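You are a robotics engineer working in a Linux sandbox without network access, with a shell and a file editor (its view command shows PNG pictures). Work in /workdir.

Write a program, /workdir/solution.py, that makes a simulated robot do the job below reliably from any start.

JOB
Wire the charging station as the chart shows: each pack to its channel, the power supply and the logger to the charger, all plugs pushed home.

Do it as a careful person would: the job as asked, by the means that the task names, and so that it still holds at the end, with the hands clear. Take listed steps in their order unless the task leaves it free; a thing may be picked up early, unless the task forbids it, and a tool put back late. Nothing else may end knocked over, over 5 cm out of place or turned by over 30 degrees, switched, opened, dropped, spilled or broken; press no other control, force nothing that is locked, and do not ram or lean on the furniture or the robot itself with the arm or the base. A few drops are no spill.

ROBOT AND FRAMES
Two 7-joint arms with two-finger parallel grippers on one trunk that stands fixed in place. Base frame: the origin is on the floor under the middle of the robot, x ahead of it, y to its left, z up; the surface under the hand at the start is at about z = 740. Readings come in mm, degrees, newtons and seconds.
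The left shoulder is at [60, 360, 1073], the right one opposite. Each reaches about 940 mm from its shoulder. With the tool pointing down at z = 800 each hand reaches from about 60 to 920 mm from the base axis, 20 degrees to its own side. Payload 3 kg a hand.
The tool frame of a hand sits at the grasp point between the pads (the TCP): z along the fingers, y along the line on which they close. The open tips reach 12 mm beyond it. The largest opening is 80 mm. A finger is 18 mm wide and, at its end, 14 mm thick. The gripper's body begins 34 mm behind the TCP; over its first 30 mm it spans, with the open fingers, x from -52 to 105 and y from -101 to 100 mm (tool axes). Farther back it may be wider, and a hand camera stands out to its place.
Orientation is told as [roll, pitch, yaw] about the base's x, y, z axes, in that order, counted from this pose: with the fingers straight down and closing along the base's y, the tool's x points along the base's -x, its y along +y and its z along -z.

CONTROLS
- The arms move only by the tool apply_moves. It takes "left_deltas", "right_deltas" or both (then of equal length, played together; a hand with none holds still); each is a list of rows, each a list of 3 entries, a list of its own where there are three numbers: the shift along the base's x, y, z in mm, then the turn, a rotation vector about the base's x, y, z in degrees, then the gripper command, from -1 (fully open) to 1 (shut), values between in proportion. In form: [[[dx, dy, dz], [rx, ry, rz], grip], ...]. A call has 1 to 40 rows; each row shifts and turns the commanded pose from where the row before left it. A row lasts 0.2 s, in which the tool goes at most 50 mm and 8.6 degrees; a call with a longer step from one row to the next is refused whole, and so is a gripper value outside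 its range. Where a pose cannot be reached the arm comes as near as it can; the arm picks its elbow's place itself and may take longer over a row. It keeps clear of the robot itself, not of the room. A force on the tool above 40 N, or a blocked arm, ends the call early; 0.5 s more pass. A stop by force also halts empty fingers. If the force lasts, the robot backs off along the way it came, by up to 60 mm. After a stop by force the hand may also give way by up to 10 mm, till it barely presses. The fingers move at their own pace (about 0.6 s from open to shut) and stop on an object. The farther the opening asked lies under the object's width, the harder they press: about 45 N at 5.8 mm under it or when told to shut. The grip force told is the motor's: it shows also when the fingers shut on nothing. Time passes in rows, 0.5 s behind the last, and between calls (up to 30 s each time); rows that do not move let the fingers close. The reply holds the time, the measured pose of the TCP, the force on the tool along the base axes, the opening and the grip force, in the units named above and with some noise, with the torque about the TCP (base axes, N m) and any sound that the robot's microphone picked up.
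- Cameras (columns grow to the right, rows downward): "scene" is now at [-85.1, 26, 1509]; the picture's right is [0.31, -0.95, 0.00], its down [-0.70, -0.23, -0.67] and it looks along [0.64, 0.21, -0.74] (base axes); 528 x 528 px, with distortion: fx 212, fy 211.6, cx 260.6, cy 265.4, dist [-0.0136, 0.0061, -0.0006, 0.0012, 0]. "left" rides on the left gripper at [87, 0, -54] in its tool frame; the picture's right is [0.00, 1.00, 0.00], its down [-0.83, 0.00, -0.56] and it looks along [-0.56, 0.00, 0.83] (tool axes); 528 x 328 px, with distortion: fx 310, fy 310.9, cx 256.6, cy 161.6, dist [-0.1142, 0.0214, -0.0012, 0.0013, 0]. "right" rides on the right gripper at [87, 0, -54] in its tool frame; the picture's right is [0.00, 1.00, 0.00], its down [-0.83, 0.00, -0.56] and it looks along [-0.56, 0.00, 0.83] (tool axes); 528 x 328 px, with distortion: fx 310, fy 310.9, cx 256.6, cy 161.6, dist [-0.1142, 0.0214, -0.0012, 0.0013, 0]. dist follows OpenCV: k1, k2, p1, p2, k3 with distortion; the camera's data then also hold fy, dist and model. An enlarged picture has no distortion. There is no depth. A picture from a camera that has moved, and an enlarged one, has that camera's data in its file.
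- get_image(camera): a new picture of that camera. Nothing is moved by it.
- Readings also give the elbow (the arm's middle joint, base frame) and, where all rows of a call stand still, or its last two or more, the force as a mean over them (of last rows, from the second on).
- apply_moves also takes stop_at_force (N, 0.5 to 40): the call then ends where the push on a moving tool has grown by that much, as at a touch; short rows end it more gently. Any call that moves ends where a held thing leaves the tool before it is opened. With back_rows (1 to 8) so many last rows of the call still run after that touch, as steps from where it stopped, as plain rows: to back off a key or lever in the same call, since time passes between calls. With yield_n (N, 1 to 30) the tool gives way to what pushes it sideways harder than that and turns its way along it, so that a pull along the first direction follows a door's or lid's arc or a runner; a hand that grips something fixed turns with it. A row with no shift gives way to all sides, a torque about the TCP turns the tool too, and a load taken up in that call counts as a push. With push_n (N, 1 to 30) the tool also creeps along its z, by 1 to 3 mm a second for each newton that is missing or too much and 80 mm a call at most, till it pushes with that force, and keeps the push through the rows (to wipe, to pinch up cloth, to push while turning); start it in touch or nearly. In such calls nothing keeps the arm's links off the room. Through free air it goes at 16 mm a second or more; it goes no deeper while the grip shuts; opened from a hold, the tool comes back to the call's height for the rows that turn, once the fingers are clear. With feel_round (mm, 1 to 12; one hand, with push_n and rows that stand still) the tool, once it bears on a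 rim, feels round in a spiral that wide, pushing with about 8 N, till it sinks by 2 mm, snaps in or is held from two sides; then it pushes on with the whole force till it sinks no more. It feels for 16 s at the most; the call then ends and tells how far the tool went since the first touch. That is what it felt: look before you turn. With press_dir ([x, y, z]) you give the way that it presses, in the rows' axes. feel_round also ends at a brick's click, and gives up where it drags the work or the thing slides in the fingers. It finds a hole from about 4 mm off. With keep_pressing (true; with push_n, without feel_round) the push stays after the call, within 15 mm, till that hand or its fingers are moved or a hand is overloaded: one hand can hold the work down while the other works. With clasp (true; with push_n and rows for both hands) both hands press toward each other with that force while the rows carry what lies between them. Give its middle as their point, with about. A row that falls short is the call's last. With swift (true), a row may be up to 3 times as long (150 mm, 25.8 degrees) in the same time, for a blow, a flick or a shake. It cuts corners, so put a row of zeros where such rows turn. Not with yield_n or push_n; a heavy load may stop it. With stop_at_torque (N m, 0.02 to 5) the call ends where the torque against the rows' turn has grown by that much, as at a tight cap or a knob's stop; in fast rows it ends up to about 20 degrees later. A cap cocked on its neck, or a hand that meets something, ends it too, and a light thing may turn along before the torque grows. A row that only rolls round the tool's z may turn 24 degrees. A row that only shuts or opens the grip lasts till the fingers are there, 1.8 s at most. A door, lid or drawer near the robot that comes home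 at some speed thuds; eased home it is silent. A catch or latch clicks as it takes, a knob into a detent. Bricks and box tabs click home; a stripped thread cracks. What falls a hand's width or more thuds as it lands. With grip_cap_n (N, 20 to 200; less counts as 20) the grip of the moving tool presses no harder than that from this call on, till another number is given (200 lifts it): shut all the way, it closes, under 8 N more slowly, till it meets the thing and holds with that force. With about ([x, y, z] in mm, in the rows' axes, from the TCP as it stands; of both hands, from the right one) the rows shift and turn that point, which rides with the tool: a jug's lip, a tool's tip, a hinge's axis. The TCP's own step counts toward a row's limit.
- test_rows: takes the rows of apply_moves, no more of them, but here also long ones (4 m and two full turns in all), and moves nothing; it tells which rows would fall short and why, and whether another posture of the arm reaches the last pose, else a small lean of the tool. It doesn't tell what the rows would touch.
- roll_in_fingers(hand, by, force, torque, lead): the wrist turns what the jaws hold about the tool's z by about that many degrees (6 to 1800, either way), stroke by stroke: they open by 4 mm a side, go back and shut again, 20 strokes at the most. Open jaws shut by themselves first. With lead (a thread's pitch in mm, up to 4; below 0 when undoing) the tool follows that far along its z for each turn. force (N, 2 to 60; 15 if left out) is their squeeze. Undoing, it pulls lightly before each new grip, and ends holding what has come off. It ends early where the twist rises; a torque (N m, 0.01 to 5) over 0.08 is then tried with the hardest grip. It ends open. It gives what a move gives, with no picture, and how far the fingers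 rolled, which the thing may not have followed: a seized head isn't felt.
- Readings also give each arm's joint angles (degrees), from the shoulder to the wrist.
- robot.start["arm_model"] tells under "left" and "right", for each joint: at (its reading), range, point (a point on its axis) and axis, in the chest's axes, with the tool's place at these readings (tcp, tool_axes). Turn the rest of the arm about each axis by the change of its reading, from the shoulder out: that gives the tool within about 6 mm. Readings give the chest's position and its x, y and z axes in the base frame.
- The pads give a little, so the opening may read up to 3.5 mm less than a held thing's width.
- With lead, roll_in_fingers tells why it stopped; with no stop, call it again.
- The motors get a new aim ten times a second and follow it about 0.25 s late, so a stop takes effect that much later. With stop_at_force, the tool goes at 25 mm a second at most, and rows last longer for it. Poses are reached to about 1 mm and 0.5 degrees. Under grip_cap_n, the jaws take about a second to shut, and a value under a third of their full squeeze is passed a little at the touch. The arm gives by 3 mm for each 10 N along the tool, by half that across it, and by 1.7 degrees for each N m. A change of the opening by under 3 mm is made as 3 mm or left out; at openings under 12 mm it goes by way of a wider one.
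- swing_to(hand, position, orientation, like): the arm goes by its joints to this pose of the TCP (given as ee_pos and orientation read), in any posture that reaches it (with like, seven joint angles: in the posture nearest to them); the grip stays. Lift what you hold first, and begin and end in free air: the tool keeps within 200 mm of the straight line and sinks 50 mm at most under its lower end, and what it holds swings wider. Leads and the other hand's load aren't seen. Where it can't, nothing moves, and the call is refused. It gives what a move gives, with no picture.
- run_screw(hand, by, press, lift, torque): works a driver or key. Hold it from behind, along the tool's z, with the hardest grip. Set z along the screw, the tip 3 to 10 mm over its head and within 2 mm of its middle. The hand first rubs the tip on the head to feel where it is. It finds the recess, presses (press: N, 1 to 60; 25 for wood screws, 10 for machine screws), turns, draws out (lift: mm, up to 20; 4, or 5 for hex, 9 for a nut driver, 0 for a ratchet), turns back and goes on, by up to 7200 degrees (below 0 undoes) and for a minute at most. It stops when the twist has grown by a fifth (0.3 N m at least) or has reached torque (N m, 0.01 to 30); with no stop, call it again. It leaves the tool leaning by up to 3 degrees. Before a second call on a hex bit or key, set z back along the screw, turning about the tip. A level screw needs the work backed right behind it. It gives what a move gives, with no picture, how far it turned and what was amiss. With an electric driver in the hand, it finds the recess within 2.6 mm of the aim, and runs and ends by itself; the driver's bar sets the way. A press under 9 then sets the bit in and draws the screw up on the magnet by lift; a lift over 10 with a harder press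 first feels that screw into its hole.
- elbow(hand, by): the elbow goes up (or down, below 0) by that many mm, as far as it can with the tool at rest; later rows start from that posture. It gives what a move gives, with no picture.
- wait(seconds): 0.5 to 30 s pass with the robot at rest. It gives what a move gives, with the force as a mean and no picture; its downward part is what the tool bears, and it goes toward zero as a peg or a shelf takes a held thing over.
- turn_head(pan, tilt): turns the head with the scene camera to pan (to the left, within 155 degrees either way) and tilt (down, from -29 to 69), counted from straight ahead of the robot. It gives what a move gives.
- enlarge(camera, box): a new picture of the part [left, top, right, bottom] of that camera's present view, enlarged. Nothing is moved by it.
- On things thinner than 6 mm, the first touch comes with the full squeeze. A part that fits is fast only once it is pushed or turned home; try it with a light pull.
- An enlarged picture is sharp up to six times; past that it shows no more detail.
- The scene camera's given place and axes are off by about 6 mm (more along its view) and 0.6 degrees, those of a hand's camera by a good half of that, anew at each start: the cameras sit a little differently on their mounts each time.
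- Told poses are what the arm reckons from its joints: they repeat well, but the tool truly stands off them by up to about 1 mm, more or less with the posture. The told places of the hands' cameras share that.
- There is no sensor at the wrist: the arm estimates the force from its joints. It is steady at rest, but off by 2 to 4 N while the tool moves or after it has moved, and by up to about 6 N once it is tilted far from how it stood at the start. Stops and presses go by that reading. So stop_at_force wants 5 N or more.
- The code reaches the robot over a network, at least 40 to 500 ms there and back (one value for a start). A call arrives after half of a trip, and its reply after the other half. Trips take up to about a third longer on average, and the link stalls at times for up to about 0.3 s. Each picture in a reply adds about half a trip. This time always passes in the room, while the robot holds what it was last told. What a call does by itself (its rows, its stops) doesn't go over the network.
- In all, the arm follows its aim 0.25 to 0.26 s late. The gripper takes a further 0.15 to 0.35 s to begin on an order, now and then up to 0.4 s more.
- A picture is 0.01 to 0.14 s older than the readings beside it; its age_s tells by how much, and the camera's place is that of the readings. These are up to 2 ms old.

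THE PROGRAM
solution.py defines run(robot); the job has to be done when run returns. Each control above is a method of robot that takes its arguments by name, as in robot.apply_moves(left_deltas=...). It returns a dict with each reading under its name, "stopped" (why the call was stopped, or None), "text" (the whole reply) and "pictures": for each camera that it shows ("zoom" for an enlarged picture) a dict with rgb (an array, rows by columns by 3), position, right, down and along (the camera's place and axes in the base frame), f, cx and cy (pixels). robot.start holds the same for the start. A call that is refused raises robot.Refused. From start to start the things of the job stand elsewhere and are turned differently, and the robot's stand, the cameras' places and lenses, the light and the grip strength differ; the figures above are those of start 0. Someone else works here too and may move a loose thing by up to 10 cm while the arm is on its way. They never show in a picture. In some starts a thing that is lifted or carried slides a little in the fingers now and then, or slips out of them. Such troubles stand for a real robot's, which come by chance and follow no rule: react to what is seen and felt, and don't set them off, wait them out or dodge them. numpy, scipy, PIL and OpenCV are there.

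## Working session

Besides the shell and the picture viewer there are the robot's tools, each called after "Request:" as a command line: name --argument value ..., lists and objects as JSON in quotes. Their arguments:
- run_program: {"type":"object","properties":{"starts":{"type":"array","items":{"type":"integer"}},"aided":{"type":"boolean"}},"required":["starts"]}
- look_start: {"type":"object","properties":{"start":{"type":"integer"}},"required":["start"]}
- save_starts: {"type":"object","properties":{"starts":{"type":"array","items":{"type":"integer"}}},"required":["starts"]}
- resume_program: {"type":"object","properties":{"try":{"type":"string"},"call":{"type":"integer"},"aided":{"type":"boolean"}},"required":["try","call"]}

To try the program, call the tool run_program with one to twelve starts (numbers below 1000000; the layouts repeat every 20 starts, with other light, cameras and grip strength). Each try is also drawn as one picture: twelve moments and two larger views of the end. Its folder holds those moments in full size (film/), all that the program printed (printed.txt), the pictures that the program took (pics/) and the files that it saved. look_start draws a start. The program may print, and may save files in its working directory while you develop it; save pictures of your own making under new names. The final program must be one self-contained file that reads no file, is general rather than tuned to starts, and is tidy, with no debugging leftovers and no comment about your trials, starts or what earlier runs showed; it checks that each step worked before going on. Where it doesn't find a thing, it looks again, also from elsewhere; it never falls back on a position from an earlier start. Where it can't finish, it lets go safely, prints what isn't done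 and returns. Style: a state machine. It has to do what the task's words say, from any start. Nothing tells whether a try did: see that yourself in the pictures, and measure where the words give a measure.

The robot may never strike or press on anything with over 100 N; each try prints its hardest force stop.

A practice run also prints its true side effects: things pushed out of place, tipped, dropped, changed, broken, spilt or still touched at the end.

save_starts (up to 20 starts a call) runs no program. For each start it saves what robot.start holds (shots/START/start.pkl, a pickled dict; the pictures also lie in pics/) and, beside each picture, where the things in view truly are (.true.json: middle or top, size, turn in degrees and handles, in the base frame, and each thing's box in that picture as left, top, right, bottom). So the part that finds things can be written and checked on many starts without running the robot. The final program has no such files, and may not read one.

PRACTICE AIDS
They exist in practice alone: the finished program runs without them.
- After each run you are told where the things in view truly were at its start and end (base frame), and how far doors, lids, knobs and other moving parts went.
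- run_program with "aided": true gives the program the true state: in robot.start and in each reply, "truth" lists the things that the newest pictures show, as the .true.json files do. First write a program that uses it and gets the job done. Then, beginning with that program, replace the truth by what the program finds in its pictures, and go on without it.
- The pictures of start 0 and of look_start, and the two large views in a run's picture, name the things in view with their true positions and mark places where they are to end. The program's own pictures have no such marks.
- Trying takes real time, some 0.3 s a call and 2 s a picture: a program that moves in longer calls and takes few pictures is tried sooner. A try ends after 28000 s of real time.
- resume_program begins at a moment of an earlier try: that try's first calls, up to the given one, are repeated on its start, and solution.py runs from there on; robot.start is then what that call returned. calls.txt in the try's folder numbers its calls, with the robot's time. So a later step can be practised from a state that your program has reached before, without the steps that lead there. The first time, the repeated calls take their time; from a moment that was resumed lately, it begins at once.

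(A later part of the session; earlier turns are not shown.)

```bash
cd /workdir; cat src/f_robot.py src/d_model.py; cat footer.py; cat t19.py
```

```text
# --------------------------------------------------------------------------
# The robot
# --------------------------------------------------------------------------
class Setback(Exception):
    """A step did not work out."""


class Link:
    """The robot, with its latest readings and the sounds that it has heard."""

    def __init__(self, robot):
        self.robot, self.readings, self.sounds = robot, robot.start, []

    def call(self, control, **arguments):
        try:
            reply = getattr(self.robot, control)(**arguments)
        except self.robot.Refused as refusal:
            raise Setback(f'{control} was refused: {refusal}')
        if 'left_ee_pos' in reply:
            self.readings = reply
        self.sounds += [line for line in reply['text'].splitlines() if line.startswith('heard')]
        return reply

    def heard(self, sound):
        """How often this sound was heard since it was last asked for."""
        count = sum(line.count(sound) for line in self.sounds)
        self.sounds = [line.replace(sound, '') for line in self.sounds]
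        return count

    def picture(self, camera, box=None):
        reply = self.call('enlarge', camera=camera, box=box) if box else self.call('get_image', camera=camera)
        return View(reply['pictures']['zoom' if box else camera])


class Arm:
    """One arm with its hand and camera. Poses are those of the hand in the station's frame."""

    def __init__(self, link, side):
        self.link, self.side = link, side
        self.frame = level_pose([0, 0, 0, 0])       # the station as this arm reckons it
        self.mount = None                           # correction of its camera's place
        self.opening = 80.0

    def reading(self, name):
        return self.link.readings[f'{self.side}_{name}']

    @property
    def told_pose(self):
        return Pose(self.reading('ee_pos'), turn(*self.reading('orientation')[::-1]))

    @property
    def pose(self):
        return self.frame.inverse() @ self.told_pose

    def reach(self, pose):
        """How far this pose lies within the arm's outer and inner limits."""
        told = self.frame @ pose
        wrist = told([0, 0, 207]) - SHOULDER[self.side]
        along = wrist @ told.axes
        return min(719.4 - np.hypot(along[2], norm(along[:2]) - 88), norm(wrist[:2]) - 300)

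    def rows(self, poses, step):
        rows, now, grip = [], self.told_pose, float(np.clip(1 - self.opening / 40, -1, 1))
        for pose in poses:
            goal = self.frame @ pose
            shift = goal.pos - now.pos
            spin = Rotation.from_matrix(goal.axes @ now.axes.T).as_rotvec(degrees=True)
            count = int(max(norm(shift) / step, norm(spin) / 7.5)) + 1
            rows += [[(shift / count).tolist(), (spin / count).tolist(), grip]] * count
            now = goal
        return rows + [[[0, 0, 0], [0, 0, 0], grip]]

    def play(self, rows, **options):
        """Run rows; returns whether they were stopped."""
        for first in range(0, len(rows), 40):
            if self.link.call('apply_moves', **{f'{self.side}_deltas': rows[first:first + 40]}, **options)['stopped']:
                return True
        return False

    def move(self, *poses, step=45.0, **options):
        """Go through the poses and make sure that the last one is reached."""
        self.play(self.rows(poses, step), **options)
        miss = poses[-1].inverse() @ self.pose
        if norm(miss.pos) > 4 or Rotation.from_matrix(miss.axes).magnitude() > 0.06:
            raise Setback(f'the {self.side} hand did not get there')

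    def feel(self, *poses, force, step=5.0):
        """Go through the poses until the hand touches something; returns whether it did."""
        return self.play(self.rows(poses, step), stop_at_force=force)

    def grip(self, opening):
        """Open or shut the fingers; returns the width that they come to."""
        self.opening = opening
        self.play(self.rows([], 1) * 2)
        return self.reading('width')

    def look(self, box=None):
        return self.link.picture(self.side, box).seen_from(self.frame, self.mount)

    def above(self, z):
        pose = self.pose
        return pose.shifted([0, 0, max(z - pose.pos[2], 0)])

    def parking(self):
        return self.frame.inverse() @ Pose(PARKING[self.side], np.eye(3))

    @property
    def parked(self):
        return norm(self.told_pose.pos - PARKING[self.side]) < 15

    def park(self):
        """Get out of the head camera's sight. The hand rises over the sockets, so that cords slip off its fingers."""
        x, y, z = self.pose.pos
        if z < CLEAR_Z - 10:
            over = [Pose([max(x, SLACK_X), y, height], turn(self.pose.yaw)) for height in (max(z, 90), CLEAR_Z)]
            self.play(self.rows([self.above(CARRY_Z - 6), *over], 20))
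        if not self.parked:
            self.play(self.rows([self.above(CLEAR_Z), self.parking()], 45))
        if not self.parked:
            self.move(self.parking())
        if self.reading('elbow')[2] < LOW_ELBOW:
            self.link.call('elbow', hand=self.side, by=240)


# --------------------------------------------------------------------------
# What lies on the table
# --------------------------------------------------------------------------
class Plug:
    """One end of a lead."""

    def __init__(self, kind):
        self.kind = kind
        self.mate = None
        self.pose = None        # where it was last seen or left
        self.seen = False
        self.handled = False    # its lead was moved since the last survey
        self.socket = None      # the socket that it sits in
        self.goal = None        # the socket that it is meant for
        self.firm = False       # it has snapped in and is not suspected of having come out
        self.pressed = False    # no lead was moved since it was last pushed home
        self.cord = None        # points along its cord, from this end on
        self.whole = False      # the cord could be followed to the mate
        self.doubt = 0.0        # how little of its cord shows where it should begin
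        self.under = {}         # for each other plug, how much its cord weighs on this one's
        self.threading = {}     # for each other plug, the signed count of its cord's crossings over this one's
        self.beneath = set()    # plugs whose cords run over this plug
        self.tries = []         # grasps that were tried on it

    @property
    def tail(self):
        return self.pose([PLUG_SIZE[self.kind][0] - RELIEF, 0, 0])


class Way(enum.Enum):
    """Ways to take a plug."""
    PLUG_IN = 'by its body, to plug it in'
    SHIFT = 'by its body, to lay it down in a better place'
    PULL = 'by its cord, to draw it into the open'
    PRESS = 'by its body, to press it home again'
    UNPLUG = 'by its body, to take it out of a wrong socket'


def join(first, second):
    first.mate, second.mate = second, first


def match_plugs(table, plugs):
    """Tell which of the plugs in view is which, by their cords and by where they last were.

    Two leads exchange ends if their cords clearly show that they were mixed up.
    """
    kind = plugs[0].kind
    loose = [plug for plug in plugs if plug.socket is None]
    found = table.find_plugs(kind, [plug.pose for plug in loose if plug.pose])[:min(len(loose) + 2, 9)] if loose else []
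    seated = [plug for plug in plugs if plug.socket is not None]
    poses = [pose for pose, _ in found] + [plug.pose for plug in seated]
    absent = len(poses)
    link = np.full((absent + 1, absent + 1), 40.0)
    stretches, paths = [], {}
    for i, pose in enumerate(poses):
        others = [j for j in range(absent) if j != i]
        stretch, results = table.follow_cord(kind, [pose] + [poses[j] for j in others])
        stretches.append(stretch)
        for j, (cost, path) in zip(others, results):
            paths[i, j] = cost, path
    for i, j in itertools.combinations(range(absent), 2):
        cost, path = paths[i, j]
        if paths[j, i][0] < cost:
            cost, path = paths[j, i][0], paths[j, i][1][::-1]
        paths[i, j], paths[j, i] = (cost, path), (cost, path[::-1])
        link[i, j] = link[j, i] = min(cost, 40) + 0.01 * norm(poses[i].pos - poses[j].pos)

    def surprise(plug, pose):
        if plug.pose is None:
            return 0.0
        moved = norm(pose.pos - plug.pose.pos)
        return np.interp(moved, (0, 5, 40, 150, 600), (0, 0.5, 8, 12, 20)) * (0.4 if plug.handled else 1)

    choices = list(range(len(found))) + [absent] * max(len(loose) - len(found), 0)
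    orders = np.array(list(itertools.permutations(choices, len(loose))), int)
    index = {plug: orders[:, n] for n, plug in enumerate(loose)}
    index.update({plug: np.full(len(orders), len(found) + n) for n, plug in enumerate(seated)})
    total = sum(link[index[plug], index[plug.mate]] for plug in plugs) / 2
    for plug in loose:
        costs = [surprise(plug, pose) + 40 * (1 - quality) for pose, quality in found]
        total = total + np.array(costs + [40.0] * (len(seated) + 1))[index[plug]]
    chosen = {plug: rows[total.argmin()] for plug, rows in index.items()}
    for a, b in itertools.permutations(plugs, 2):
        now, other = ([link[chosen[p], chosen[q]] for p, q in ends]
                      for ends in (((a, a.mate), (b, b.mate)), ((a, b), (a.mate, b.mate))))
        if b is not a.mate and max(other) < 17 and sum(other) < sum(now) - 9:
            join(a.mate, b.mate)
            join(a, b)
    for plug, i in chosen.items():
        plug.seen = i != absent
        cost, path = paths.get((i, chosen[plug.mate]), (np.inf, None))
        plug.whole = cost < 38
        plug.cord = path if plug.whole else stretches[i][:36] if plug.seen else None
        if plug.seen:
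            plug.pose, plug.handled = poses[i], False
            plug.doubt = 1 - sample(table.classes[CORD_COLOUR[kind]], stretches[i][2:12]).mean() + 0.2 * (not plug.whole)
    for plug in plugs:
        if plug.mate.seen and not plug.seen:
            guess_from_cord(table, plug, stretches[chosen[plug.mate]])


def guess_from_cord(table, plug, path):
    """Put a plug that does not show at the end of the cord that comes from its mate."""
    inner, tail = table.place(path[[-4, -1]], PLUG_HEIGHT / 2)
    plug.pose = Pose(tail, turn(np.degrees(np.arctan2(*(tail - inner)[1::-1])))) @ Pose([24, 0, 0], np.eye(3))
    plug.cord, plug.mate.cord = path[::-1], path
    plug.whole = plug.mate.whole = plug.handled = True


def sort_layers(table, plugs):
    """Where two cords cross, tell from the colour there which of them lies on top.

    A crossing weighs the more, the nearer it is to the two plugs.
    """
    for plug, other in itertools.permutations(plugs, 2):
        plug.under[other] = plug.threading[other] = 0
        if other is plug.mate or plug.cord is None or other.cord is None:
            continue
        apart = norm(plug.cord[:, None] - other.cord) * table.step
        runs, count = ndimage.label(ndimage.binary_dilation(apart.min(1) < 2.9))
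        shown = [sample(table.classes[CORD_COLOUR[end.kind]], plug.cord) * (apart.min(1) < 2.9) for end in (other, plug)]
        mine, theirs = STRIDE * np.arange(len(plug.cord)), STRIDE * apart.argmin(1)
        weight = (0.35 + 0.65 * ramp(mine, 260, 100)) * (0.6 + ramp(theirs, 150, 30) * (other.socket is None))
        signs = np.r_[crossings(*(table.place(end.cord, 0.0) for end in (plug, other))), 0]
        for run in (runs == n for n in range(1, count + 1)):
            lead = (shown[0] - shown[1])[run & (apart.min(1) < 2.9)]
            covered = ramp(lead.max() + lead.min(), -0.3, 0.3)
            plug.under[other] = max(plug.under[other], covered * weight[run].max())
            plug.threading[other] += covered * signs[run].sum()


def hanging_height(end, along):
    """Height of a cord at some distance from the plug at this pose."""
    span = 35 if end.pos[2] < SOCKET_Z / 2 else 230
    return CORD_RADIUS + (end.pos[2] - CORD_RADIUS) * np.cos(np.pi / 2 * ramp(along, 0, span)) ** 2


def raise_cords(table, plugs):
    """Turn the cords' pixel paths into points, lifted where they leave a plug or climb over one."""
    lying = [plug for plug in plugs if plug.seen and plug.socket is None]
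    for plug in plugs:
        plug.beneath = set()
    for plug in plugs:
        if plug.cord is None:
            continue
        path = plug.cord
        along = STRIDE * np.arange(len(path))
        z = np.maximum(hanging_height(plug.pose, along), hanging_height(plug.mate.pose, along[::-1]) if plug.whole else 0)
        shows = sample(table.classes[CORD_COLOUR[plug.kind]], path) > 0.5
        for under in lying:
            rear, shoulder, _, width = PLUG_SIZE[under.kind]
            x, y, _ = under.pose.inverse()(table.place(path, np.maximum(z, PLUG_HEIGHT + CORD_RADIUS))).T
            over = shows & (x > rear) & (x < shoulder + 3) & (abs(y) < width / 2)
            if under in (plug, plug.mate):
                over &= (along if under is plug else along[::-1]) > 40
            if over.sum() >= 2:
                under.beneath.add(plug)
                gap = abs(along[:, None] - along[over]).min(1)
                z = np.maximum(z, CORD_RADIUS + PLUG_HEIGHT * np.cos(np.pi / 2 * ramp(gap, 0, 55)) ** 2)
        plug.cord = table.place(path, z)


class Obstacles:
    """What is on the table around one plug: solid things as heights on a grid of 1 mm, cords as points."""
    CORNER = np.array([-400, -540])

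    def __init__(self, table, plugs, around):
        self.z = np.zeros((560, 1080), np.float32)
        rows = [np.zeros((0, 5))]
        for plug in plugs:
            if plug.cord is not None:
                along = STRIDE * np.arange(len(plug.cord))
                ends = [(plug, along), (plug.mate, along[::-1])][:1 + plug.whole]
                rows.append(np.c_[plug.cord, np.min([arc + 999 * (end.socket is None) for end, arc in ends], 0),
                                  np.min([arc + 999 * (end is not around) for end, arc in ends], 0)])
            if plug.cord is not None and plug is not around:
                rear = PLUG_SIZE[plug.kind][0]
                self.add_solid(plug.pose(plug_corners(plug.kind)), plug.pose.pos[2] + PLUG_HEIGHT / 2)
                self.add_solid(plug.pose(grid((rear, rear - RELIEF), (-3, 3), [0])), plug.pose.pos[2] + 3.5)
        rows = np.vstack(rows)
        self.cords = rows[:, :3]
        self.play = rows[:, 3]      # length of cord to the nearest plug that sits in a socket
        self.own = rows[:, 4]       # length of cord to the plug itself
        self.loops = [plug for plug in plugs if plug.whole and None not in (plug.socket, plug.mate.socket)]
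        for front, middle, half, top in STATION_BLOCKS:
            self.add_solid(grid((front, 150), (middle - half, middle + half), [0]), top)
        places = table.place(np.argwhere(table.bulky)[:, ::-1], 10.0)
        cells = self.cells(places[places[:, 1] < 0])
        self.z[cells] = np.maximum(self.z[cells], 30)
        self.tight, self.loose = (cv2.dilate(self.z, cv2.getStructuringElement(cv2.MORPH_ELLIPSE, (n, n))) for n in (3, 9))
        taken = self.z > 0
        taken[self.cells(self.cords[self.own > 140])] = True
        self.room = distance_to(taken)

    def cells(self, points):
        index = np.round(points[..., :2] - self.CORNER).astype(int)
        return np.clip(index[..., 0], 0, len(self.z) - 1), np.clip(index[..., 1], 0, self.z.shape[1] - 1)

    def add_solid(self, corners, top):
        mask = np.zeros(self.z.shape, np.uint8)
        cv2.fillConvexPoly(mask, cv2.convexHull(np.stack(self.cells(corners)[::-1], -1).astype(np.int32)), 1)
        np.maximum(self.z, mask * np.float32(top), out=self.z)

    def clearance(self, pose, opening):
        """How far a hand must be raised to clear the solid things, and how narrowly it then passes them."""
        tips, rest = (pose(points) for points in hand_underside(opening))
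        at_tips, at_rest = self.cells(tips), self.cells(rest)
        rise = max(0, (self.tight[at_tips] + 0.3 - tips[:, 2]).max(), (self.tight[at_rest] + 2 - rest[:, 2]).max())
        graze = (max(0, (self.loose[at_tips] - tips[:, 2]).max() - rise)
                 + max(0, (self.loose[at_rest] + 4 - rest[:, 2]).max() - rise))
        return rise, min(graze, 14.0)

    def cords_around(self, pose, chosen):
        """The chosen cord points near a hand: how far ahead and to the left of its fingertips, how high, and their play."""
        x, y, z = ((self.cords - pose([0, 0, -FINGER_TIP]) * [1, 1, 0]) @ turn(pose.yaw)).T
        near = chosen & (np.hypot(x, y) < 70)
        return x[near], y[near], z[near], self.play[near]

    def cords_beside(self, pose, chosen):
        """Sideways offset, height and play of the chosen cord points that lie abreast of the fingers."""
        x, y, z, play = self.cords_around(pose, chosen)
        abreast = (x < 11.5) & (x > z * np.tan(np.radians(pose.pitch)) - 11.5)
        return y[abreast], z[abreast], play[abreast]


@functools.lru_cache(None)
def hand_underside(opening):
    """Points of the fingertips with the gap between them, and of the rest of the hand."""
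    inner = opening / 2
    tips = grid(np.linspace(-9, 9, 7), np.linspace(0, inner + FINGER, 11), [-FINGER_TIP])
    rest = np.vstack([grid((-10, -5, 0, 5, 10), [inner + y], [z]) for y, z in ((14, 5), (17, 9), (20, 13), (23, 18), (26, 22))]
                     + [grid([-9], inner + np.array([0, 7, 14]), (0, 12, 24)),
                        grid((-22, 22), np.linspace(0, 101, 14), [34]), grid((-31, 31), np.linspace(0, 101, 14), [50]),
                        grid((30, 52), (0, 16), [46]), grid((-105, -97, -80), (0, 8, 16), [48])])
    return [np.vstack([points, points * [1, -1, 1]]) for points in (tips, rest)]




# ======================= development harness =======================
import pickle, time as _time
np.set_printoptions(precision=1, suppress=True, linewidth=200)
_LOG = []
import builtins as _b
_F = []
def print(*a, **k):
    if not _F: _F.append(open('log.txt', 'w'))
    _b.print(*a, file=_F[0], flush=True)
    if a and str(a[0]).startswith(('Not done', 'All twelve', 'Could not', 'SUMMARY')): _b.print(*a)
_N = [0]
class _Proxy:
    def __init__(s, robot): s._r = robot; s.start = robot.start; s.Refused = robot.Refused; s.n = 0; s.truth = []
    def __getattr__(s, name):
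        def call(**kw):
            s.n += 1
            if s.n > 1300: raise RuntimeError('call limit')
            try: r = getattr(s._r, name)(**kw)
            except s._r.Refused as e:
                print('   REFUSED', e); raise
            if 'pictures' in r and r['pictures']: s.truth = r.get('truth', [])
            if name == 'elbow':
                h = kw['hand']; print(f'   c{s.n} t{r["t"]} ELBOW', kw, r[h + '_elbow'], r[h + '_ee_pos'], 'J', r[h + '_joint angles'], r['stopped'], [x for x in r['text'].split('\n') if not x.startswith(('t:', 'left_', 'right_', 'chest', 'head'))])
            if name == 'apply_moves':
                h = 'left' if 'left_deltas' in kw else 'right'; arm = _JOB[0].arms[h == 'right']; p = arm.frame.inverse() @ Pose(r[h + '_ee_pos'], turn(*r[h + '_orientation'][::-1]))
                extra = [x for x in r['text'].split('\n') if not x.startswith(('t:', 'left_', 'right_', 'chest', 'head')) and 'joints allow' not in x]
                print(f'   c{s.n} t{r["t"]} {h[0]} n{len(kw[h + "_deltas"])}', p.pos, 'y%.0f p%.1f' % (p.yaw, p.pitch), 'w', r[h + '_width'], 'F', r[h + '_wrist_force'], 'J', ' '.join('%.0f' % j for j in r[h + '_joint angles']), {k: v for k, v in kw.items() if 'deltas' not in k and k != 'press_dir'} or '', (r['stopped'] or '')[:90], extra or '')
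            return r
        return call
_JOB = [None]
_STATES = {}
def _pp(p): return p and (p.pos, p.axes)
def _save(name, im, q=88):
    cv2.imwrite(name + '.jpg', np.ascontiguousarray(np.clip(im, 0, 255).astype(np.uint8)[:, :, ::-1]), [cv2.IMWRITE_JPEG_QUALITY, q])
def _im(x, gain=1): return np.ascontiguousarray(np.clip(x * gain, 0, 255).astype(np.uint8))
def _poly(im, uv, c, closed=False): cv2.polylines(im, [np.round(uv).astype(np.int32)], closed, c, 1)
def _hull(im, uv, c): cv2.polylines(im, [cv2.convexHull(np.round(uv).astype(np.int32))], True, c, 1)
def _name(p): n = _JOB[0].plugs.index(p); return f'{n // 2}{"ab"[n % 2]}'
def _tag(): return 'd%03d' % _JOB[0].link.robot.n
def _wrap_state(name):
    f = getattr(Job, name)
    def g(self):
        t = _time.process_time()
        print(f'{name.upper()} @c{self.link.robot.n}')
        try: return f(self)
        finally:
            if name == 'choose': _draw_choice(self)
            if name == 'calibrate': print('   frames', [(a.frame.pos, round(a.frame.yaw, 2), a.mount and a.mount.pos) for a in self.arms])
            if _time.process_time() - t > 6: print('   cpu %.1f' % (_time.process_time() - t))
    setattr(Job, name, g)
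def _draw_choice(job):
    if job.table is None: return
    T = job.table; im = _im(T.rgb); g = job.grasp
    if g and g.way is Way.PRESS and g.plug.firm: return print(f'    -> - {g.plug.kind} SECURE goal {g.plug.goal} {g.arm.side} cost 0')
    _STATES[job.link.robot.n] = dict(plugs=[dict(kind=p.kind, pose=_pp(p.pose), seen=p.seen, socket=p.socket, goal=p.goal, whole=p.whole, handled=p.handled, mate=job.plugs.index(p.mate)) for p in job.plugs], frame=_pp(job.frame), mount=_pp(job.mount), arms=[(_pp(a.frame), _pp(a.mount)) for a in job.arms], cam=T.camera.pos)
    cols = [(0, 0, 255), (0, 200, 255), (255, 0, 255), (0, 160, 0), (120, 60, 255), (0, 255, 0)]
    for n, lead in enumerate((a, b) for a, b in itertools.combinations(job.plugs, 2) if a.mate is b):
        for m, p in enumerate(lead):
            if p.seen:
                _hull(im, T.project(p.pose(plug_corners(p.kind))), cols[n])
                u = T.project(p.pose([30, 0, 0]) if p.socket is None else p.pose([-30, 12, -25])); cv2.putText(im, _name(p) + ('C' if bool(p.beneath) else ''), (int(u[0]) - 8, int(u[1])), 0, 0.4, cols[n], 1)
            if p.cord is not None and (m == 0 or not p.whole): _poly(im, T.project(p.cord), cols[n])
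    g = job.grasp
    print('   ', ' '.join(f'{n // 2}{"ab"[n % 2]}:' + (f'S{p.socket}' + '?' * (not p.firm) if p.socket is not None else '(%.0f,%.0f,%.0f)' % (*p.pose.pos[:2], p.pose.yaw) if p.seen else 'UNSEEN') + '!' * (not p.whole) + 'C' * bool(p.beneath) + ('' if job.plugs[n ^ 1] is p.mate else '=' + _name(p.mate)) for n, p in enumerate(job.plugs)))
    if g and (g.way is Way.UNPLUG or not all(p.firm for p in job.plugs)):
        n = job.plugs.index(g.plug)
        print(f'    -> {n // 2}{"ab"[n % 2]} {g.plug.kind} {g.way.name} goal {g.plug.goal} {g.arm.side} cost %.1f' % g.cost, g.pose.pos, 'yaw %.0f tilt %.0f open %.0f' % (g.pose.yaw, -g.pose.pitch, g.opening), g.end.pos if g.end else '', 'SLIDE' * (g.slide is not None), 'ENTRY %s' % g.entry if g.entry is not None else '')
        for s in (-1, 1): _hull(im, T.project(g.pose(grid((-9, 9), (s * g.opening / 2, s * (g.opening / 2 + 14)), [-12]))), (255, 255, 255))
        if g.entry is not None: _hull(im, T.project(g.pose.shifted(g.entry)(grid((-9, 9), (-14, 14), [-12]))), (255, 255, 0))
        if g.end: _poly(im, T.project([g.pose.pos * [1, 1, 0], g.end.pos * [1, 1, 0]]), (255, 255, 255))
    cv2.putText(im, _tag() + (' ' + g.way.name if g else ''), (5, 390), 0, 0.6, (255, 255, 0), 1)
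    _save(_tag() + '_survey', im)
for _s in State:
    if _s is not State.DONE: _wrap_state(_s.name.lower())
_gauge = gauge_plug
def gauge_plug(view, kind, expected):
    p, q = _gauge(view, kind, expected)
    job = _JOB[0]; im = _im(view.rgb.astype(np.float32), 1.4)
    for c, w, m, a in plug_parts(kind, 0.5)[:2]: _hull(im, view.project(p(m)), (0, 255, 255))
    w = job.grasp.arm.told_pose @ p
    T = [t for t in job.link.robot.truth if 'plug' in t['name'] and norm(np.array(t['centre']) - w.pos) < 15]
    print('    gauge', kind, 'exp', expected.pos, '%.1f' % expected.pitch, 'got', p.pos, '%.1f' % p.pitch, 'q %.1f' % q, *(('err', w.pos - T[0]['centre'], 'pitch %.1f' % w.pitch, T[0].get('tilt')) if T else ()))
    _save(_tag() + '_gauge', im); return p, q
_loc = locate_plug
def locate_plug(maps, kind, old, sight):
    p = _loc(maps, kind, old, sight); ims = []
    for m in maps:
        im = _im(m.rgb, 1.3); ims.append(im)
        _hull(im, m.project((p or old)(plug_corners(kind))), (0, 255, 255) if p else (255, 0, 255))
    _save(_tag() + '_near', np.hstack(ims))
    if p: print('    near', kind, p.pos, '%.0f' % p.yaw, 'shift', (p.pos - old.pos)[:2], '%.0f' % wrap(p.yaw - old.yaw), 'q 1', 'RAISED pitch %.0f z %.0f' % (p.pitch, p.pos[2]) if p.pos[2] != 6 else '')
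    return p
_fs = fit_station
def fit_station(views, frame, spread, pads=(), **kw):
    r = _fs(views, frame, spread, pads, **kw)
    print('    fit_station from', frame.pos, 'to', r[0].pos, '%.2f' % r[0].yaw, 'mount', r[1].pos, Rotation.from_matrix(r[1].axes).as_rotvec(degrees=True) * 10, 'pads', len(pads), 'sightings', [k for _, k, _ in r[2]])
    return r
def run(robot):
    _JOB[0] = job = Job(_Proxy(robot))
    try:
        _EXTRA(job) if '_EXTRA' in globals() else job.run()
    finally:
        pickle.dump(_STATES, open('states.pkl', 'wb'))

_push = Job.push_home
def _push_home(self, seat):
    r = _push(self, seat); p = self.grasp.arm.pose
    print('    push', self.grasp.plug.kind, self.grasp.plug.goal, self.grasp.arm.side, 'OK' if r else 'FAILED', 'dev', p.pos - seat.pos)
    return r
Job.push_home = _push_home
_rank = rank_plugs
def rank_plugs(leads, pairs):
    r = _rank(leads, pairs); P = _JOB[0].plugs
    print('    rank', ' '.join(f'{P.index(p) // 2}{"ab"[P.index(p) % 2]}>{g[p]}:%.1f' % t for t, p, g in r[:6]))
    return r
import sys,glob,json,re,cv2,numpy as np
src=''.join(open(f).read() for f in sorted(glob.glob('src/*.py'))); exec(src)
np.set_printoptions(precision=2,suppress=True,linewidth=200)
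def load(f):
    p=json.load(open(f)); p['rgb']=cv2.imread(f[:-5]+'.png')[:,:,::-1].copy(); return View(p)
def hand_of(view):
    # hand pose from the camera pose (nominal mount)
    R=np.array([[0,1,0],[-0.829,0,-0.559],[-0.559,0,0.829]]).T   # camera axes in tool frame
    T=np.diag([-1,1,-1.]); cam=Pose(T@np.array([87,0,-54.]),T@R)
    return view.camera@cam.inverse()
if __name__=='__main__':
    d='runs/020_start86/pics/'
    ims=[]
    for f,o in (('012',79.9),('015',29.7),('034',79.9),('038',29.7)):
        v=load(d+f+'_zoom.json'); h=hand_of(v); print(h.pos,h.yaw,h.pitch)
        im=v.rgb.copy()
        for side in (-1,1):
            r=find_pad(v.seen_from(h),side,o)
            if r:
                e=v.seen_from(h).project(r[0]); print(f,side,r[1],r[1]-e)
                cv2.circle(im,tuple(int(round(x)) for x in r[1]),3,(0,255,0),1); cv2.circle(im,tuple(int(round(x)) for x in e),3,(255,255,0),1)
        ims.append(im[:,:,::-1])
    from tools_m import montage
    montage(ims,'tmp/m.png',2,1.3,False)
```

```bash
cd /workdir; cat src/e_plan.py
```

```text
# --------------------------------------------------------------------------
# Planning
# --------------------------------------------------------------------------
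class Grasp:
    """A way to take a plug: the hand's pose on it, the opening, and where the hand is to take it."""

    def __init__(self, plug, way, cost, pose, opening, end=None):
        self.plug, self.way, self.pose, self.opening, self.end = plug, way, pose, opening, end
        self.arm = None
        self.hold = pose.inverse() @ plug.pose      # the plug in the hand's frame
        self.across = 0.0                           # how far the hand is set beside a cord
        self.entry = None                           # offset at which the shut fingers come down between raised cords
        self.slide = None                           # the way to draw the plug out before lifting it
        self.crowded = False                        # raised cords may cling to the fingers
        self.misses = 0                             # pushes that did not bring the plug home
        self.cost = cost + sum(1 + 6 * self.likeness(old) for old in plug.tries if old.way is way)

    def follow(self, pose):
        """Carry the grasp over to where the plug turns out to be, without tilting the hand too far."""
        hand = pose @ self.plug.pose.inverse() @ self.pose
        pitch = np.clip(hand.pitch, min(self.pose.pitch, -21), 8)
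        rise = max(tip_drop(pitch) + 1 - hand.pos[2], 0)
        self.pose, self.plug.pose = Pose(hand.pos + [0, 0, rise], turn(hand.yaw, pitch)), pose
        self.hold = Pose([0, 0, -rise], turn(0, hand.pitch - pitch)) @ self.hold

    def likeness(self, other):
        return np.exp(-(norm(self.pose.pos - other.pose.pos) / 14) ** 2 - ((self.opening - other.opening) / 6) ** 2
                      - (wrap(self.pose.yaw - other.pose.yaw) / 25) ** 2)


def tip_drop(tilt):
    """How far the lowest edge of the fingers lies under the grasp point."""
    return FINGER_TIP * np.cos(np.radians(tilt)) + 9 * np.sin(np.radians(abs(tilt)))


def with_tips_at(pose, z):
    return pose.shifted([0, 0, z + tip_drop(pose.pitch) - pose.pos[2]])


ENTRIES = grid((0, -12, 12, -24, 24), range(-30, 31, 2), [0])


def find_entry(obstacles, pose, opening, raised):
    """Where shut fingers can come down between raised cords, to push them aside: (cost, offset)."""
    x, y, z, play = obstacles.cords_around(pose, raised)
    lean = (z - SWEEP_Z) * np.tan(np.radians(-pose.pitch))

    def gaps(offsets, half_width):
        ahead = x - offsets[:, :1]
        return np.maximum(np.maximum(ahead, -ahead - lean) - 9, abs(y - offsets[:, 1:2]) - half_width) - CORD_RADIUS

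    pushed = gaps(ENTRIES[:1] * 0, opening / 2 + FINGER)[0] < 0
    gap = gaps(ENTRIES, FINGER).min(1, initial=99)
    bending = (0.6 * norm(ENTRIES) + opening / 2) / (play[pushed].min(initial=999) + 8)
    costs = (1.5 + 0.03 * norm(ENTRIES) + 0.04 * abs(ENTRIES[:, 0]) + 0.5 * np.maximum(6 - gap, 0) + 3 * bending
             + 3 * ramp(z[pushed].min(initial=99) - SWEEP_Z, 6, 0) + 99 * ((gap < -1) | (bending > 1)))
    low = with_tips_at(pose, SWEEP_Z)
    for n in np.argsort(costs)[:12]:
        offset = turn(pose.yaw) @ ENTRIES[n]
        if costs[n] < 99 and all(obstacles.clearance(low.shifted(share * offset), 0)[0] == 0 for share in (1, 0.5)):
            return costs[n], offset
    return np.inf, None


def body_grasps(obstacles, plug, way):
    """Grasps on the plug's body with their costs.

    Fingertips may stand on cords, but none may come between them; cords above the plug can be pushed aside first.
    """
    width = PLUG_SIZE[plug.kind][3]
    if way is Way.PLUG_IN:
        options = grid((0, -8, 8, -16, 16, -24, 24), (TILT, 21, 10), (-8, -11), (6, 3, 10), (0, -2.5, 2.5))
    else:
        options = grid((0, -15, 15, -30, 30, 180, 165, 195), (5, TILT, 24), (-5, -11, 1, 7), (6, 3, 10), [0])
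    x, y, z = plug.pose.inverse()(obstacles.cords[obstacles.own > 30]).T
    overhung = (((x > 0) & (x < 23) & (abs(y) < width / 2 + 4) & (z > 4)).any()
                or obstacles.loose[obstacles.cells(plug.pose(grid((5, 11, 17), (-6, 0, 6), [0])))].max() > PLUG_HEIGHT + 1)
    others = obstacles.own > 14
    raised = others & (obstacles.cords[:, 2] > SWEEP_Z + 0.5)
    grasps = []
    for (askew, tilt, along, slack, across), sweep in itertools.product(options, (False, True)):
        skew = np.radians(abs(wrap(2 * askew) / 2))
        opening = round(width / np.cos(skew) + 18 * np.tan(skew) + 2 * (slack + abs(across)))
        pose = Pose([*plug.pose([along, across, 0])[:2], tip_drop(tilt) + 1.0], turn(wrap(plug.pose.yaw + askew), -tilt))
        y, z, play = obstacles.cords_beside(pose, others & ~(raised & sweep))
        beyond = abs(y) - opening / 2
        nearest_raised, nearest = beyond[z > 6].min(initial=99), beyond.min(initial=99)
        least_play = play[(z > 6) & (beyond < FINGER + 1)].min(initial=999)
        if nearest_raised < 2 or least_play < 25 or abs(pose.yaw) > 125:
            continue
        rise, graze = obstacles.clearance(pose, opening)
        rise = max(rise, 3.3 * (nearest < FINGER + 2))
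        highest = 5.3 - 9 * np.sin(np.radians(tilt)) - 1 if plug.kind == 'black' else 4.2
        if rise > highest:
            continue
        entry_cost, entry = find_entry(obstacles, pose, opening, raised) if sweep else (0, None)
        cost = (2 * rise / highest + 0.25 * graze + np.interp(nearest_raised, (2, 7, 14, 22), (8, 4, 2.5, 0))
                + 4 * ramp(least_play, 70, 25) + ramp(nearest, 21, 16) + 14 * skew ** 2 + 0.2 * abs(slack - 6)
                + 0.15 * abs(across) + 0.08 * abs(tilt - options[0, 1]) + 0.12 * abs(along - options[0, 2])
                + 2 * bool(plug.beneath) + entry_cost)
        if cost < np.inf:
            grasp = Grasp(plug, way, cost, pose.shifted([0, 0, rise]), opening)
            square = Pose(plug.pose([along, 0, grasp.pose.pos[2] - PLUG_HEIGHT / 2]),
                          turn(plug.pose.yaw + 180 * round(askew / 180), -tilt))
            grasp.hold, grasp.entry = square.inverse() @ plug.pose, entry
            grasp.crowded = sweep or overhung or nearest_raised < 22
            if overhung and along < 0:
                grasp.slide = -32 * plug.pose.axes[:, 0]
            grasps.append(grasp)
    return grasps


def spot_costs(obstacles, plug, places):
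    """How bad each place would be for this plug to lie in."""
    x, y = places[..., 0], places[..., 1]
    return (np.interp(obstacles.room[obstacles.cells(places)], (0, 12, 20, 34), (16, 12, 4, 0))
            + 0.15 * np.maximum(x + 75, 0) + 0.05 * np.maximum(-190 - x, 0) + 0.2 * np.maximum(abs(y) - 335, 0)
            + 0.006 * abs(y - SOCKET_Y[plug.goal]) + 0.01 * norm(places - plug.pose.pos)
            + 0.03 * np.maximum(norm(places - plug.mate.tail) - 220, 0))


def best_pull(obstacles, plug, i):
    """The best way to draw a plug into the open by point i of its cord: (cost, shift of the hand)."""
    cord = plug.cord
    ahead = cord[i - 2] - cord[i + 2]
    heading = np.degrees(np.arctan2(ahead[1], ahead[0]))
    pulls = np.array([length * turn(direction)[:, 0] for length in (40, 60, 80, 105)
                      for direction in (heading + 180, heading + 155, heading + 205, 180, 150, 210, 115, 245)])
    chain = np.repeat(np.vstack([cord[i::-max(2, i // 8)], plug.pose.pos])[None], len(pulls), 0)
    links = norm(np.diff(chain[0], axis=0))
    raised = obstacles.cords[(obstacles.cords[:, 2] > 9) & (obstacles.play < 999), :2]
    gaps, shares = np.full(len(pulls), 99.0), np.linspace(0.125, 1, 8)
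    for share in shares:
        chain[:, 0] = cord[i] + share * pulls
        for n, link in enumerate(links):
            toward = chain[:, n + 1] - chain[:, n]
            chain[:, n + 1] = chain[:, n] + toward * (link / norm(toward))[:, None]
        gaps = np.minimum(gaps, norm(chain[:, :1, :2] - raised).min(1, initial=99) + np.maximum(25 - share * norm(pulls), 0))
    nose, (x, y, _) = chain[:, -1] - chain[:, -2], chain[:, 0].T
    strain = norm(chain[:, 0] - plug.mate.tail) - (CORD_LENGTH - STRIDE * i - 30)
    costs = (spot_costs(obstacles, plug, chain[:, -1]) + 2 * np.arctan2(nose[:, 1], nose[:, 0]) ** 2 + 7 * ramp(gaps, 14, 3)
             + 0.2 * np.maximum(TABLE_FRONT + 40 - x, 0) + 0.3 * np.maximum(x + 70, 0) + 0.2 * np.maximum(abs(y) - 350, 0)
             + np.maximum(strain, 0) * (0.1 if plug.mate.socket is None else 1))
    for end in obstacles.loops:
        hooked = norm((cord[i] + shares[:, None, None] * pulls)[..., None, :2] - end.cord[:, :2]).min((0, 2)) < 18
        spanned = norm(chain[:, 0] - end.tail) + norm(chain[:, 0] - end.mate.tail)
        costs += 0.3 * hooked * np.maximum(spanned - (CORD_LENGTH - 68), 0)
    return costs.min(), pulls[costs.argmin()]


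def cord_grasps(obstacles, plug):
    """Grasps on the cord behind the plug, each with the pull that brings the plug into the open."""
    cord, grasps = plug.cord, []
    for i in range(2, min(len(cord) - 3, 62), 2):
        if cord[i, 2] > 9:
            continue
        ahead = cord[i - 2] - cord[i + 2]
        heading = np.degrees(np.arctan2(ahead[1], ahead[0]))
        pull_cost, pull = best_pull(obstacles, plug, i)
        for askew, tilt, (opening, across) in itertools.product(
                (0, -15, 15), (0, 12), ((13, 0), (12, -3), (12, 3), (26, -8), (26, 8))):
            axes = turn(wrap(2 * (heading + askew)) / 2, -tilt)
            opening += round(0.3 * abs(askew))
            pose = Pose([*cord[i, :2], tip_drop(tilt) + 0.4] + across * axes[:, 1], axes)
            others = abs(obstacles.own - STRIDE * i) > 24
            y, z, play = obstacles.cords_beside(pose, others)
            beyond, low = abs(y) - opening / 2, z < SWEEP_Z + 0.5
            along = low & (beyond < -2.5)
            overlap = FINGER + CORD_RADIUS - beyond[low & ~along].min(initial=99)
            if overlap > 2.5 or (play[along] < 999).any():
                continue
            rise, graze = obstacles.clearance(pose, opening)
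            cost = (7 + 0.6 * pull_cost + 0.25 * graze + np.interp(overlap, (-5, 0, 2.5), (0, 2, 6)) + 3 * along.any()
                    + 0.05 * abs(askew) + 0.05 * tilt + 0.3 * abs(across) + 0.012 * STRIDE * i + 99 * rise)
            entry = None
            if (beyond[~low] < FINGER + 4).any():
                entry_cost, entry = find_entry(obstacles, pose, opening, others & (obstacles.cords[:, 2] > SWEEP_Z + 0.5))
                cost += entry_cost + 3
            if cost < 40:
                end = Pose(pose.pos + pull, turn(pose.yaw - np.clip(pose.yaw / 2, -15, 15), -tilt))
                grasps.append(Grasp(plug, Way.PULL, cost, pose, opening, end))
                grasps[-1].entry, grasps[-1].across = entry, across
    return grasps


def choose_arm(grasps, arms, goal_of):
    """The cheapest of the grasps that an arm can reach, both on the table and at its goal."""
    best = None
    for grasp in sorted(grasps, key=lambda grasp: grasp.cost):
        if best and grasp.cost > best.cost:
            break
        poses = (grasp.pose, goal_of(grasp))
        margin, arm = max(((min(arm.reach(pose) for pose in poses), arm) for arm in arms), key=lambda pair: pair[0])
        grasp.cost += 0.04 * max(35 - margin, 0)
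        if margin > 5 and (best is None or grasp.cost < best.cost):
            grasp.arm, best = arm, grasp
    return best


def find_spot(obstacles, plug, arm, arms):
    """The best place within this arm's reach to lay a plug down for the next grasp: (cost, place)."""
    spots = grid(range(-210, -59, 10), range(-340, 341, 10), [PLUG_HEIGHT / 2])
    costs = spot_costs(obstacles, plug, spots)
    upright = Pose([-8, 0, 9], turn(0, -TILT))
    inserter = max(arms, key=lambda other: other.reach(seated_pose(plug.goal) @ upright))
    n = next((n for n in np.argsort(costs) if min(a.reach(upright.shifted(spots[n])) for a in (arm, inserter)) > 30), 0)
    return costs[n], spots[n]


def plan_grasp(table, plugs, plug, arms):
    """The best way to bring this plug nearer to its socket, or None."""
    obstacles = Obstacles(table, plugs, plug)
    if not plug.seen:
        return choose_arm(cord_grasps(obstacles, plug), arms, lambda grasp: grasp.end)
    seat = seated_pose(plug.goal)
    plans = [choose_arm(body_grasps(obstacles, plug, Way.PLUG_IN), arms, lambda grasp: seat @ grasp.hold.inverse())]
    if plans[0] is None or plans[0].cost > 7:
        shifts = body_grasps(obstacles, plug, Way.SHIFT)
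        for arm in arms:
            cost, spot = find_spot(obstacles, plug, arm, arms)
            options = [copy.copy(grasp) for grasp in shifts]
            for grasp in options:
                backward = grasp.hold.axes[0, 0] < 0
                grasp.end = Pose(spot, turn(np.copysign(70, plug.pose.yaw) * backward)) @ grasp.hold.inverse()
                grasp.cost += 7 + 0.6 * cost + 4 * backward
            plans.append(choose_arm(options, [arm], lambda grasp: grasp.end))
        plans.append(choose_arm(cord_grasps(obstacles, plug), arms, lambda grasp: grasp.end))
    return min(filter(None, plans), key=lambda plan: plan.cost, default=None)


def likely_cord(first, second):
    """Roughly how the cord will come to lie between two plugs at these poses."""
    tails = np.array([pose([-25, 0, 0]) for pose in (first, second)]) * [1, 1, 0]
    span = tails[0] - tails[1]
    side = np.array([0, np.copysign(1, span[1]), 0])
    back = np.cross(span, [0, 0, 1]) * -side[1] / max(norm(span), 1) - [1, 0, 0]
    back /= norm(back)
    bend = tails.mean(0) + back * np.sqrt(max((0.46 * CORD_LENGTH) ** 2 - (norm(span) / 2) ** 2, 900))
    across = np.cross([0, 0, 1], back) * -side[1]
    s = np.linspace(0, 1, 30)[:, None]
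    legs = [(1 - s) ** 3 * tail + 3 * s * (1 - s) ** 2 * (tail - 65 * pose.axes[:, 0])
            + 3 * s ** 2 * (1 - s) * (bend + 40 * sign * across) + s ** 3 * bend
            for tail, pose, sign in zip(tails, (first, second), (1, -1))]
    for leg, pose in zip(legs, (first, second)):
        leg[:, 2] = hanging_height(pose, norm(leg - leg[0]))
    return np.vstack([legs[0], legs[1][::-1]])


def gap_to(cord, plug):
    """Distance from a plug's body to a cord, as seen from above."""
    return norm(cord[:, None, :2] - plug.pose(grid((-15, -5, 5), [0], [0]))[:, :2]).min()


def burial(cord, plug):
    """How much a raised cord along these points hinders the grasp of a plug.

    It is hard to push aside close to the sockets, and far from them, where it comes down to the table.
    """
    x = plug.pose.pos[0]
    gap = gap_to(cord, plug) - 16 * ramp(x, -60, -30)
    return np.interp(x, (-160, -120, -65, -35), (6.5, 3.5, 3.5, 8)) * np.interp(gap, (8, 20, 32, 48), (1, 0.7, 0.2, 0))


def side_of(plug):
    """1 for the left end of a lead, -1 for the right one: so plugged in, the cord has no loop."""
    if not plug.whole:
        return np.copysign(1, plug.mate.pose.inverse()(plug.pose.pos)[1] - plug.pose.inverse()(plug.mate.pose.pos)[1])
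    steps = np.diff(np.vstack([plug.pose.pos, plug.cord[2:-2:2], plug.mate.pose.pos]), axis=0)
    return np.copysign(1, wrap(np.diff(np.degrees(np.arctan2(steps[:, 1], steps[:, 0])))).sum())


def future_cord(lead, goals, moved):
    """The cord from a lead's first end to its second, once these plugs were plugged in."""
    if lead[0].whole and not moved:
        return lead[0].cord
    return likely_cord(*(seated_pose(goals[end]) if end in moved else end.pose for end in lead))


def swing(plug, goals):
    """How much a loose mate swings round and creeps forward when this plug goes to its socket."""
    ahead, aside, _ = abs(socket_place(goals[plug]) - plug.pose.pos)
    return ramp(aside, 70, 170) + 0.3 * ramp(ahead, 60, 130)


def parting(lead, other, goals):
    """How hard two leads would pull at each other if they were linked, from 0 to 1."""
    return ramp(abs(sum(SOCKET_Y[goals[a]] - SOCKET_Y[goals[b]] for a, b in zip(lead, other))) / 2, 150, 320)


def own_cost(order, goals):
    """Cost of plugging in the loose ends of one lead in this order."""
    if len(order) < 2:
        return 0
    first, second = order
    apart = (SOCKET_Y[goals[first]] - second.pose.pos[1]) * side_of(first)
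    return (9 * ramp(apart, 25, -15) + 0.02 * max(apart - 200, 0) + 3 * swing(first, goals) * ramp(second.pose.pos[0], -130, -60)
            + burial(likely_cord(seated_pose(goals[first]), second.pose)[:20], second))


def move_cost(plug, lead, goals, moved, cord):
    """What another lead adds to the cost of plugging in a plug, once these of its ends were moved and it lies along cord."""
    socket_y = SOCKET_Y[goals[plug]]
    loose = [end for end in lead if end.socket is None and end not in moved]
    if moved:
        crossed = plug.cord is not None and norm(cord[:, None, :2] - plug.cord[:, :2]).min() < 8
        hindrance = burial(cord, plug)
    else:
        crossed = max(plug.under[end] for end in lead)
        hindrance = max(7 * bool(plug.beneath & set(lead)), burial(cord, plug) * (0.3 if len(loose) == 2 else 1))
    hindrance += sum(5 * ramp(norm(end.pose.pos - plug.pose.pos), 38, 22) for end in loose)
    travel = 0.5 + 0.5 * ramp(abs(socket_y - plug.pose.pos[1]), 20, 200)
    first, last = sorted(((plug.pose.pos[1] + plug.mate.pose.pos[1]) / 2, (socket_y + SOCKET_Y[goals[plug.mate]]) / 2))
    ploughed = ramp(min(last, cord[:, 1].max()) - max(first, cord[:, 1].min()), -20, 60)
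    return (hindrance + crossed * travel * (0.5 + 3.5 * len(loose) + 6 * parting((plug, plug.mate), lead, goals))
            + 1.2 * ploughed * len(loose) + 1.2 * (len(loose) == 1))


def pair_costs(pair, goals):
    """A function that tells what two leads cost each other when their loose ends are plugged in in some order.

    A lead that is moved stays under the other as often as it was; any new crossing has it on top.
    What is left over in crossings of both kinds links the two leads.
    """
    @functools.lru_cache(None)
    def cord(k, moved):
        return future_cord(pair[k], goals, moved)

    @functools.lru_cache(None)
    def step(plug, k, moved):
        return move_cost(plug, pair[k], goals, moved, cord(k, moved))

    @functools.lru_cache(None)
    def crossing_sum(*moved):
        return crossings(cord(0, moved[0]), cord(1, moved[1])).sum()

    def cost(order):
        under = [pair[0][0].threading[pair[1][0]], -pair[1][0].threading[pair[0][0]]]
        moved, total = [frozenset(), frozenset()], 0
        for plug in order:
            other = int(plug in pair[0])
            total += step(plug, other, moved[other])
            if plug.mate.socket is None and not moved[1 - other]:
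                total += 4 * swing(plug, goals) * sum(ramp(norm(end.pose.pos - plug.mate.pose.pos), 55, 28)
                                                      for end in set(pair[other]) - moved[other] if end.socket is None)
            moved[1 - other] |= {plug}
            under[other] = crossing_sum(*moved) - under[1 - other]
        links = (abs(under[0]) + abs(under[1]) - abs(sum(under))) / 2
        return total + links * (7 + 25 * parting(*pair, goals))

    return cost


def share_sockets(leads, partner):
    """All ways to give the leads their sockets, the left end to the left one: (cost, goal of each plug)."""
    fresh = [(a, b) if side_of(a) > 0 else (b, a) for a, b in leads if a.socket is None and b.socket is None]
    settled = {}
    for end in itertools.chain(*leads):
        if end.socket is not None:
            settled.update({end: end.socket, end.mate: partner[end.socket]})
    free = [pair for pair in partner.items() if pair[0] < pair[1] and pair[0] not in settled.values()]
    for share in itertools.permutations(free, len(fresh)):
        if all(lead[0].kind == SOCKET_KIND[pair[0]] for lead, pair in zip(fresh, share)):
            goals = dict(zip(itertools.chain(*fresh), itertools.chain(*share)))
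            cost = sum(0.6 * ((end.pose.pos[1] - SOCKET_Y[goal]) / 100) ** 2 for end, goal in goals.items())
            yield cost, {**settled, **goals}


def order_tables(leads, loose, goals):
    """For each lead and each two leads: the numbers of their loose ends, and the cost of each order of these."""
    groups = [(lead, lambda order: own_cost(order, goals)) for lead in leads]
    groups += [(a + b, pair_costs((a, b), goals)) for a, b in itertools.combinations(leads, 2)]
    for plugs, cost in groups:
        ends = [end for end in plugs if end in loose]
        if ends:
            table = np.zeros((len(ends),) * len(ends))
            for order in itertools.permutations(range(len(ends))):
                table[order] = cost([ends[n] for n in order])
            yield [loose.index(end) for end in ends], table


def improve_order(tables, order):
    """Swap stretches of an order, all but its first plug, for as long as that helps: (cost, order)."""
    count = len(order)
    swaps = np.array([range(count)] + [np.r_[:i, j:k, i:j, k:count] for i, j, k in itertools.combinations(range(1, count + 1), 3)])
    while True:
        turns = np.argsort(order[swaps])
        costs = sum(table[tuple(np.argsort(turns[:, ends]).T)] for ends, table in tables)
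        if costs.min() > costs[0] - 1e-6:
            return costs[0], order
        order = order[swaps[costs.argmin()]]


def rank_plugs(leads, partner):
    """Search the orders of plugging in, for the one that tangles and buries least.

    Returns, for each loose plug, the cost of the whole job when it goes next, and the goals for that case.
    """
    loose = [end for lead in leads for end in lead if end.socket is None]
    options, best = {}, (np.inf, np.arange(len(loose)))
    shares = sorted(share_sockets(leads, partner), key=lambda share: share[0])
    for cost, goals in [share for share in shares if share[0] < shares[0][0] + 8]:
        tables = list(order_tables(leads, loose, goals))
        for attempt, first in itertools.product(range(3), range(len(loose))):
            rest = best[1] if attempt == 2 else np.random.default_rng(attempt).permutation(len(loose))
            total, order = improve_order(tables, np.r_[first, rest[rest != first]])
            best = min(best, (cost + total, order), key=lambda found: found[0])
            if cost + total < options.get(first, [np.inf])[0]:
                options[first] = cost + total, loose[first], goals
    return sorted(options.values(), key=lambda option: option[0])


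def plan_next(table, plugs, partner, arms):
    """The grasp that serves the whole job best, or None."""
    leads = [(a, b) for a, b in itertools.combinations(plugs, 2) if a.mate is b and a.pose and b.pose]
    least, best = np.inf, None
    for total, plug, goals in rank_plugs(leads, partner):
        plug.goal = goals[plug]
        total += 1.2 * len(plug.tries) + 6 * (not plug.seen)
        if total < least and plug.cord is not None and len(plug.tries) < MOST_TRIES:
            grasp = plan_grasp(table, plugs, plug, arms)
            if grasp and total + 0.3 * grasp.cost < least:
                least, best = total + 0.3 * grasp.cost, grasp
    return best


def misplaced(plugs, partner):
    """The seated plugs that join, or are bound to join, sockets that do not belong together."""
    owner = {plug.socket: plug for plug in plugs if plug.socket is not None}
    return [plug for socket, plug in owner.items()
            if plug.mate.socket not in (None, partner[socket]) or owner.get(partner[socket], plug.mate) is not plug.mate]
```

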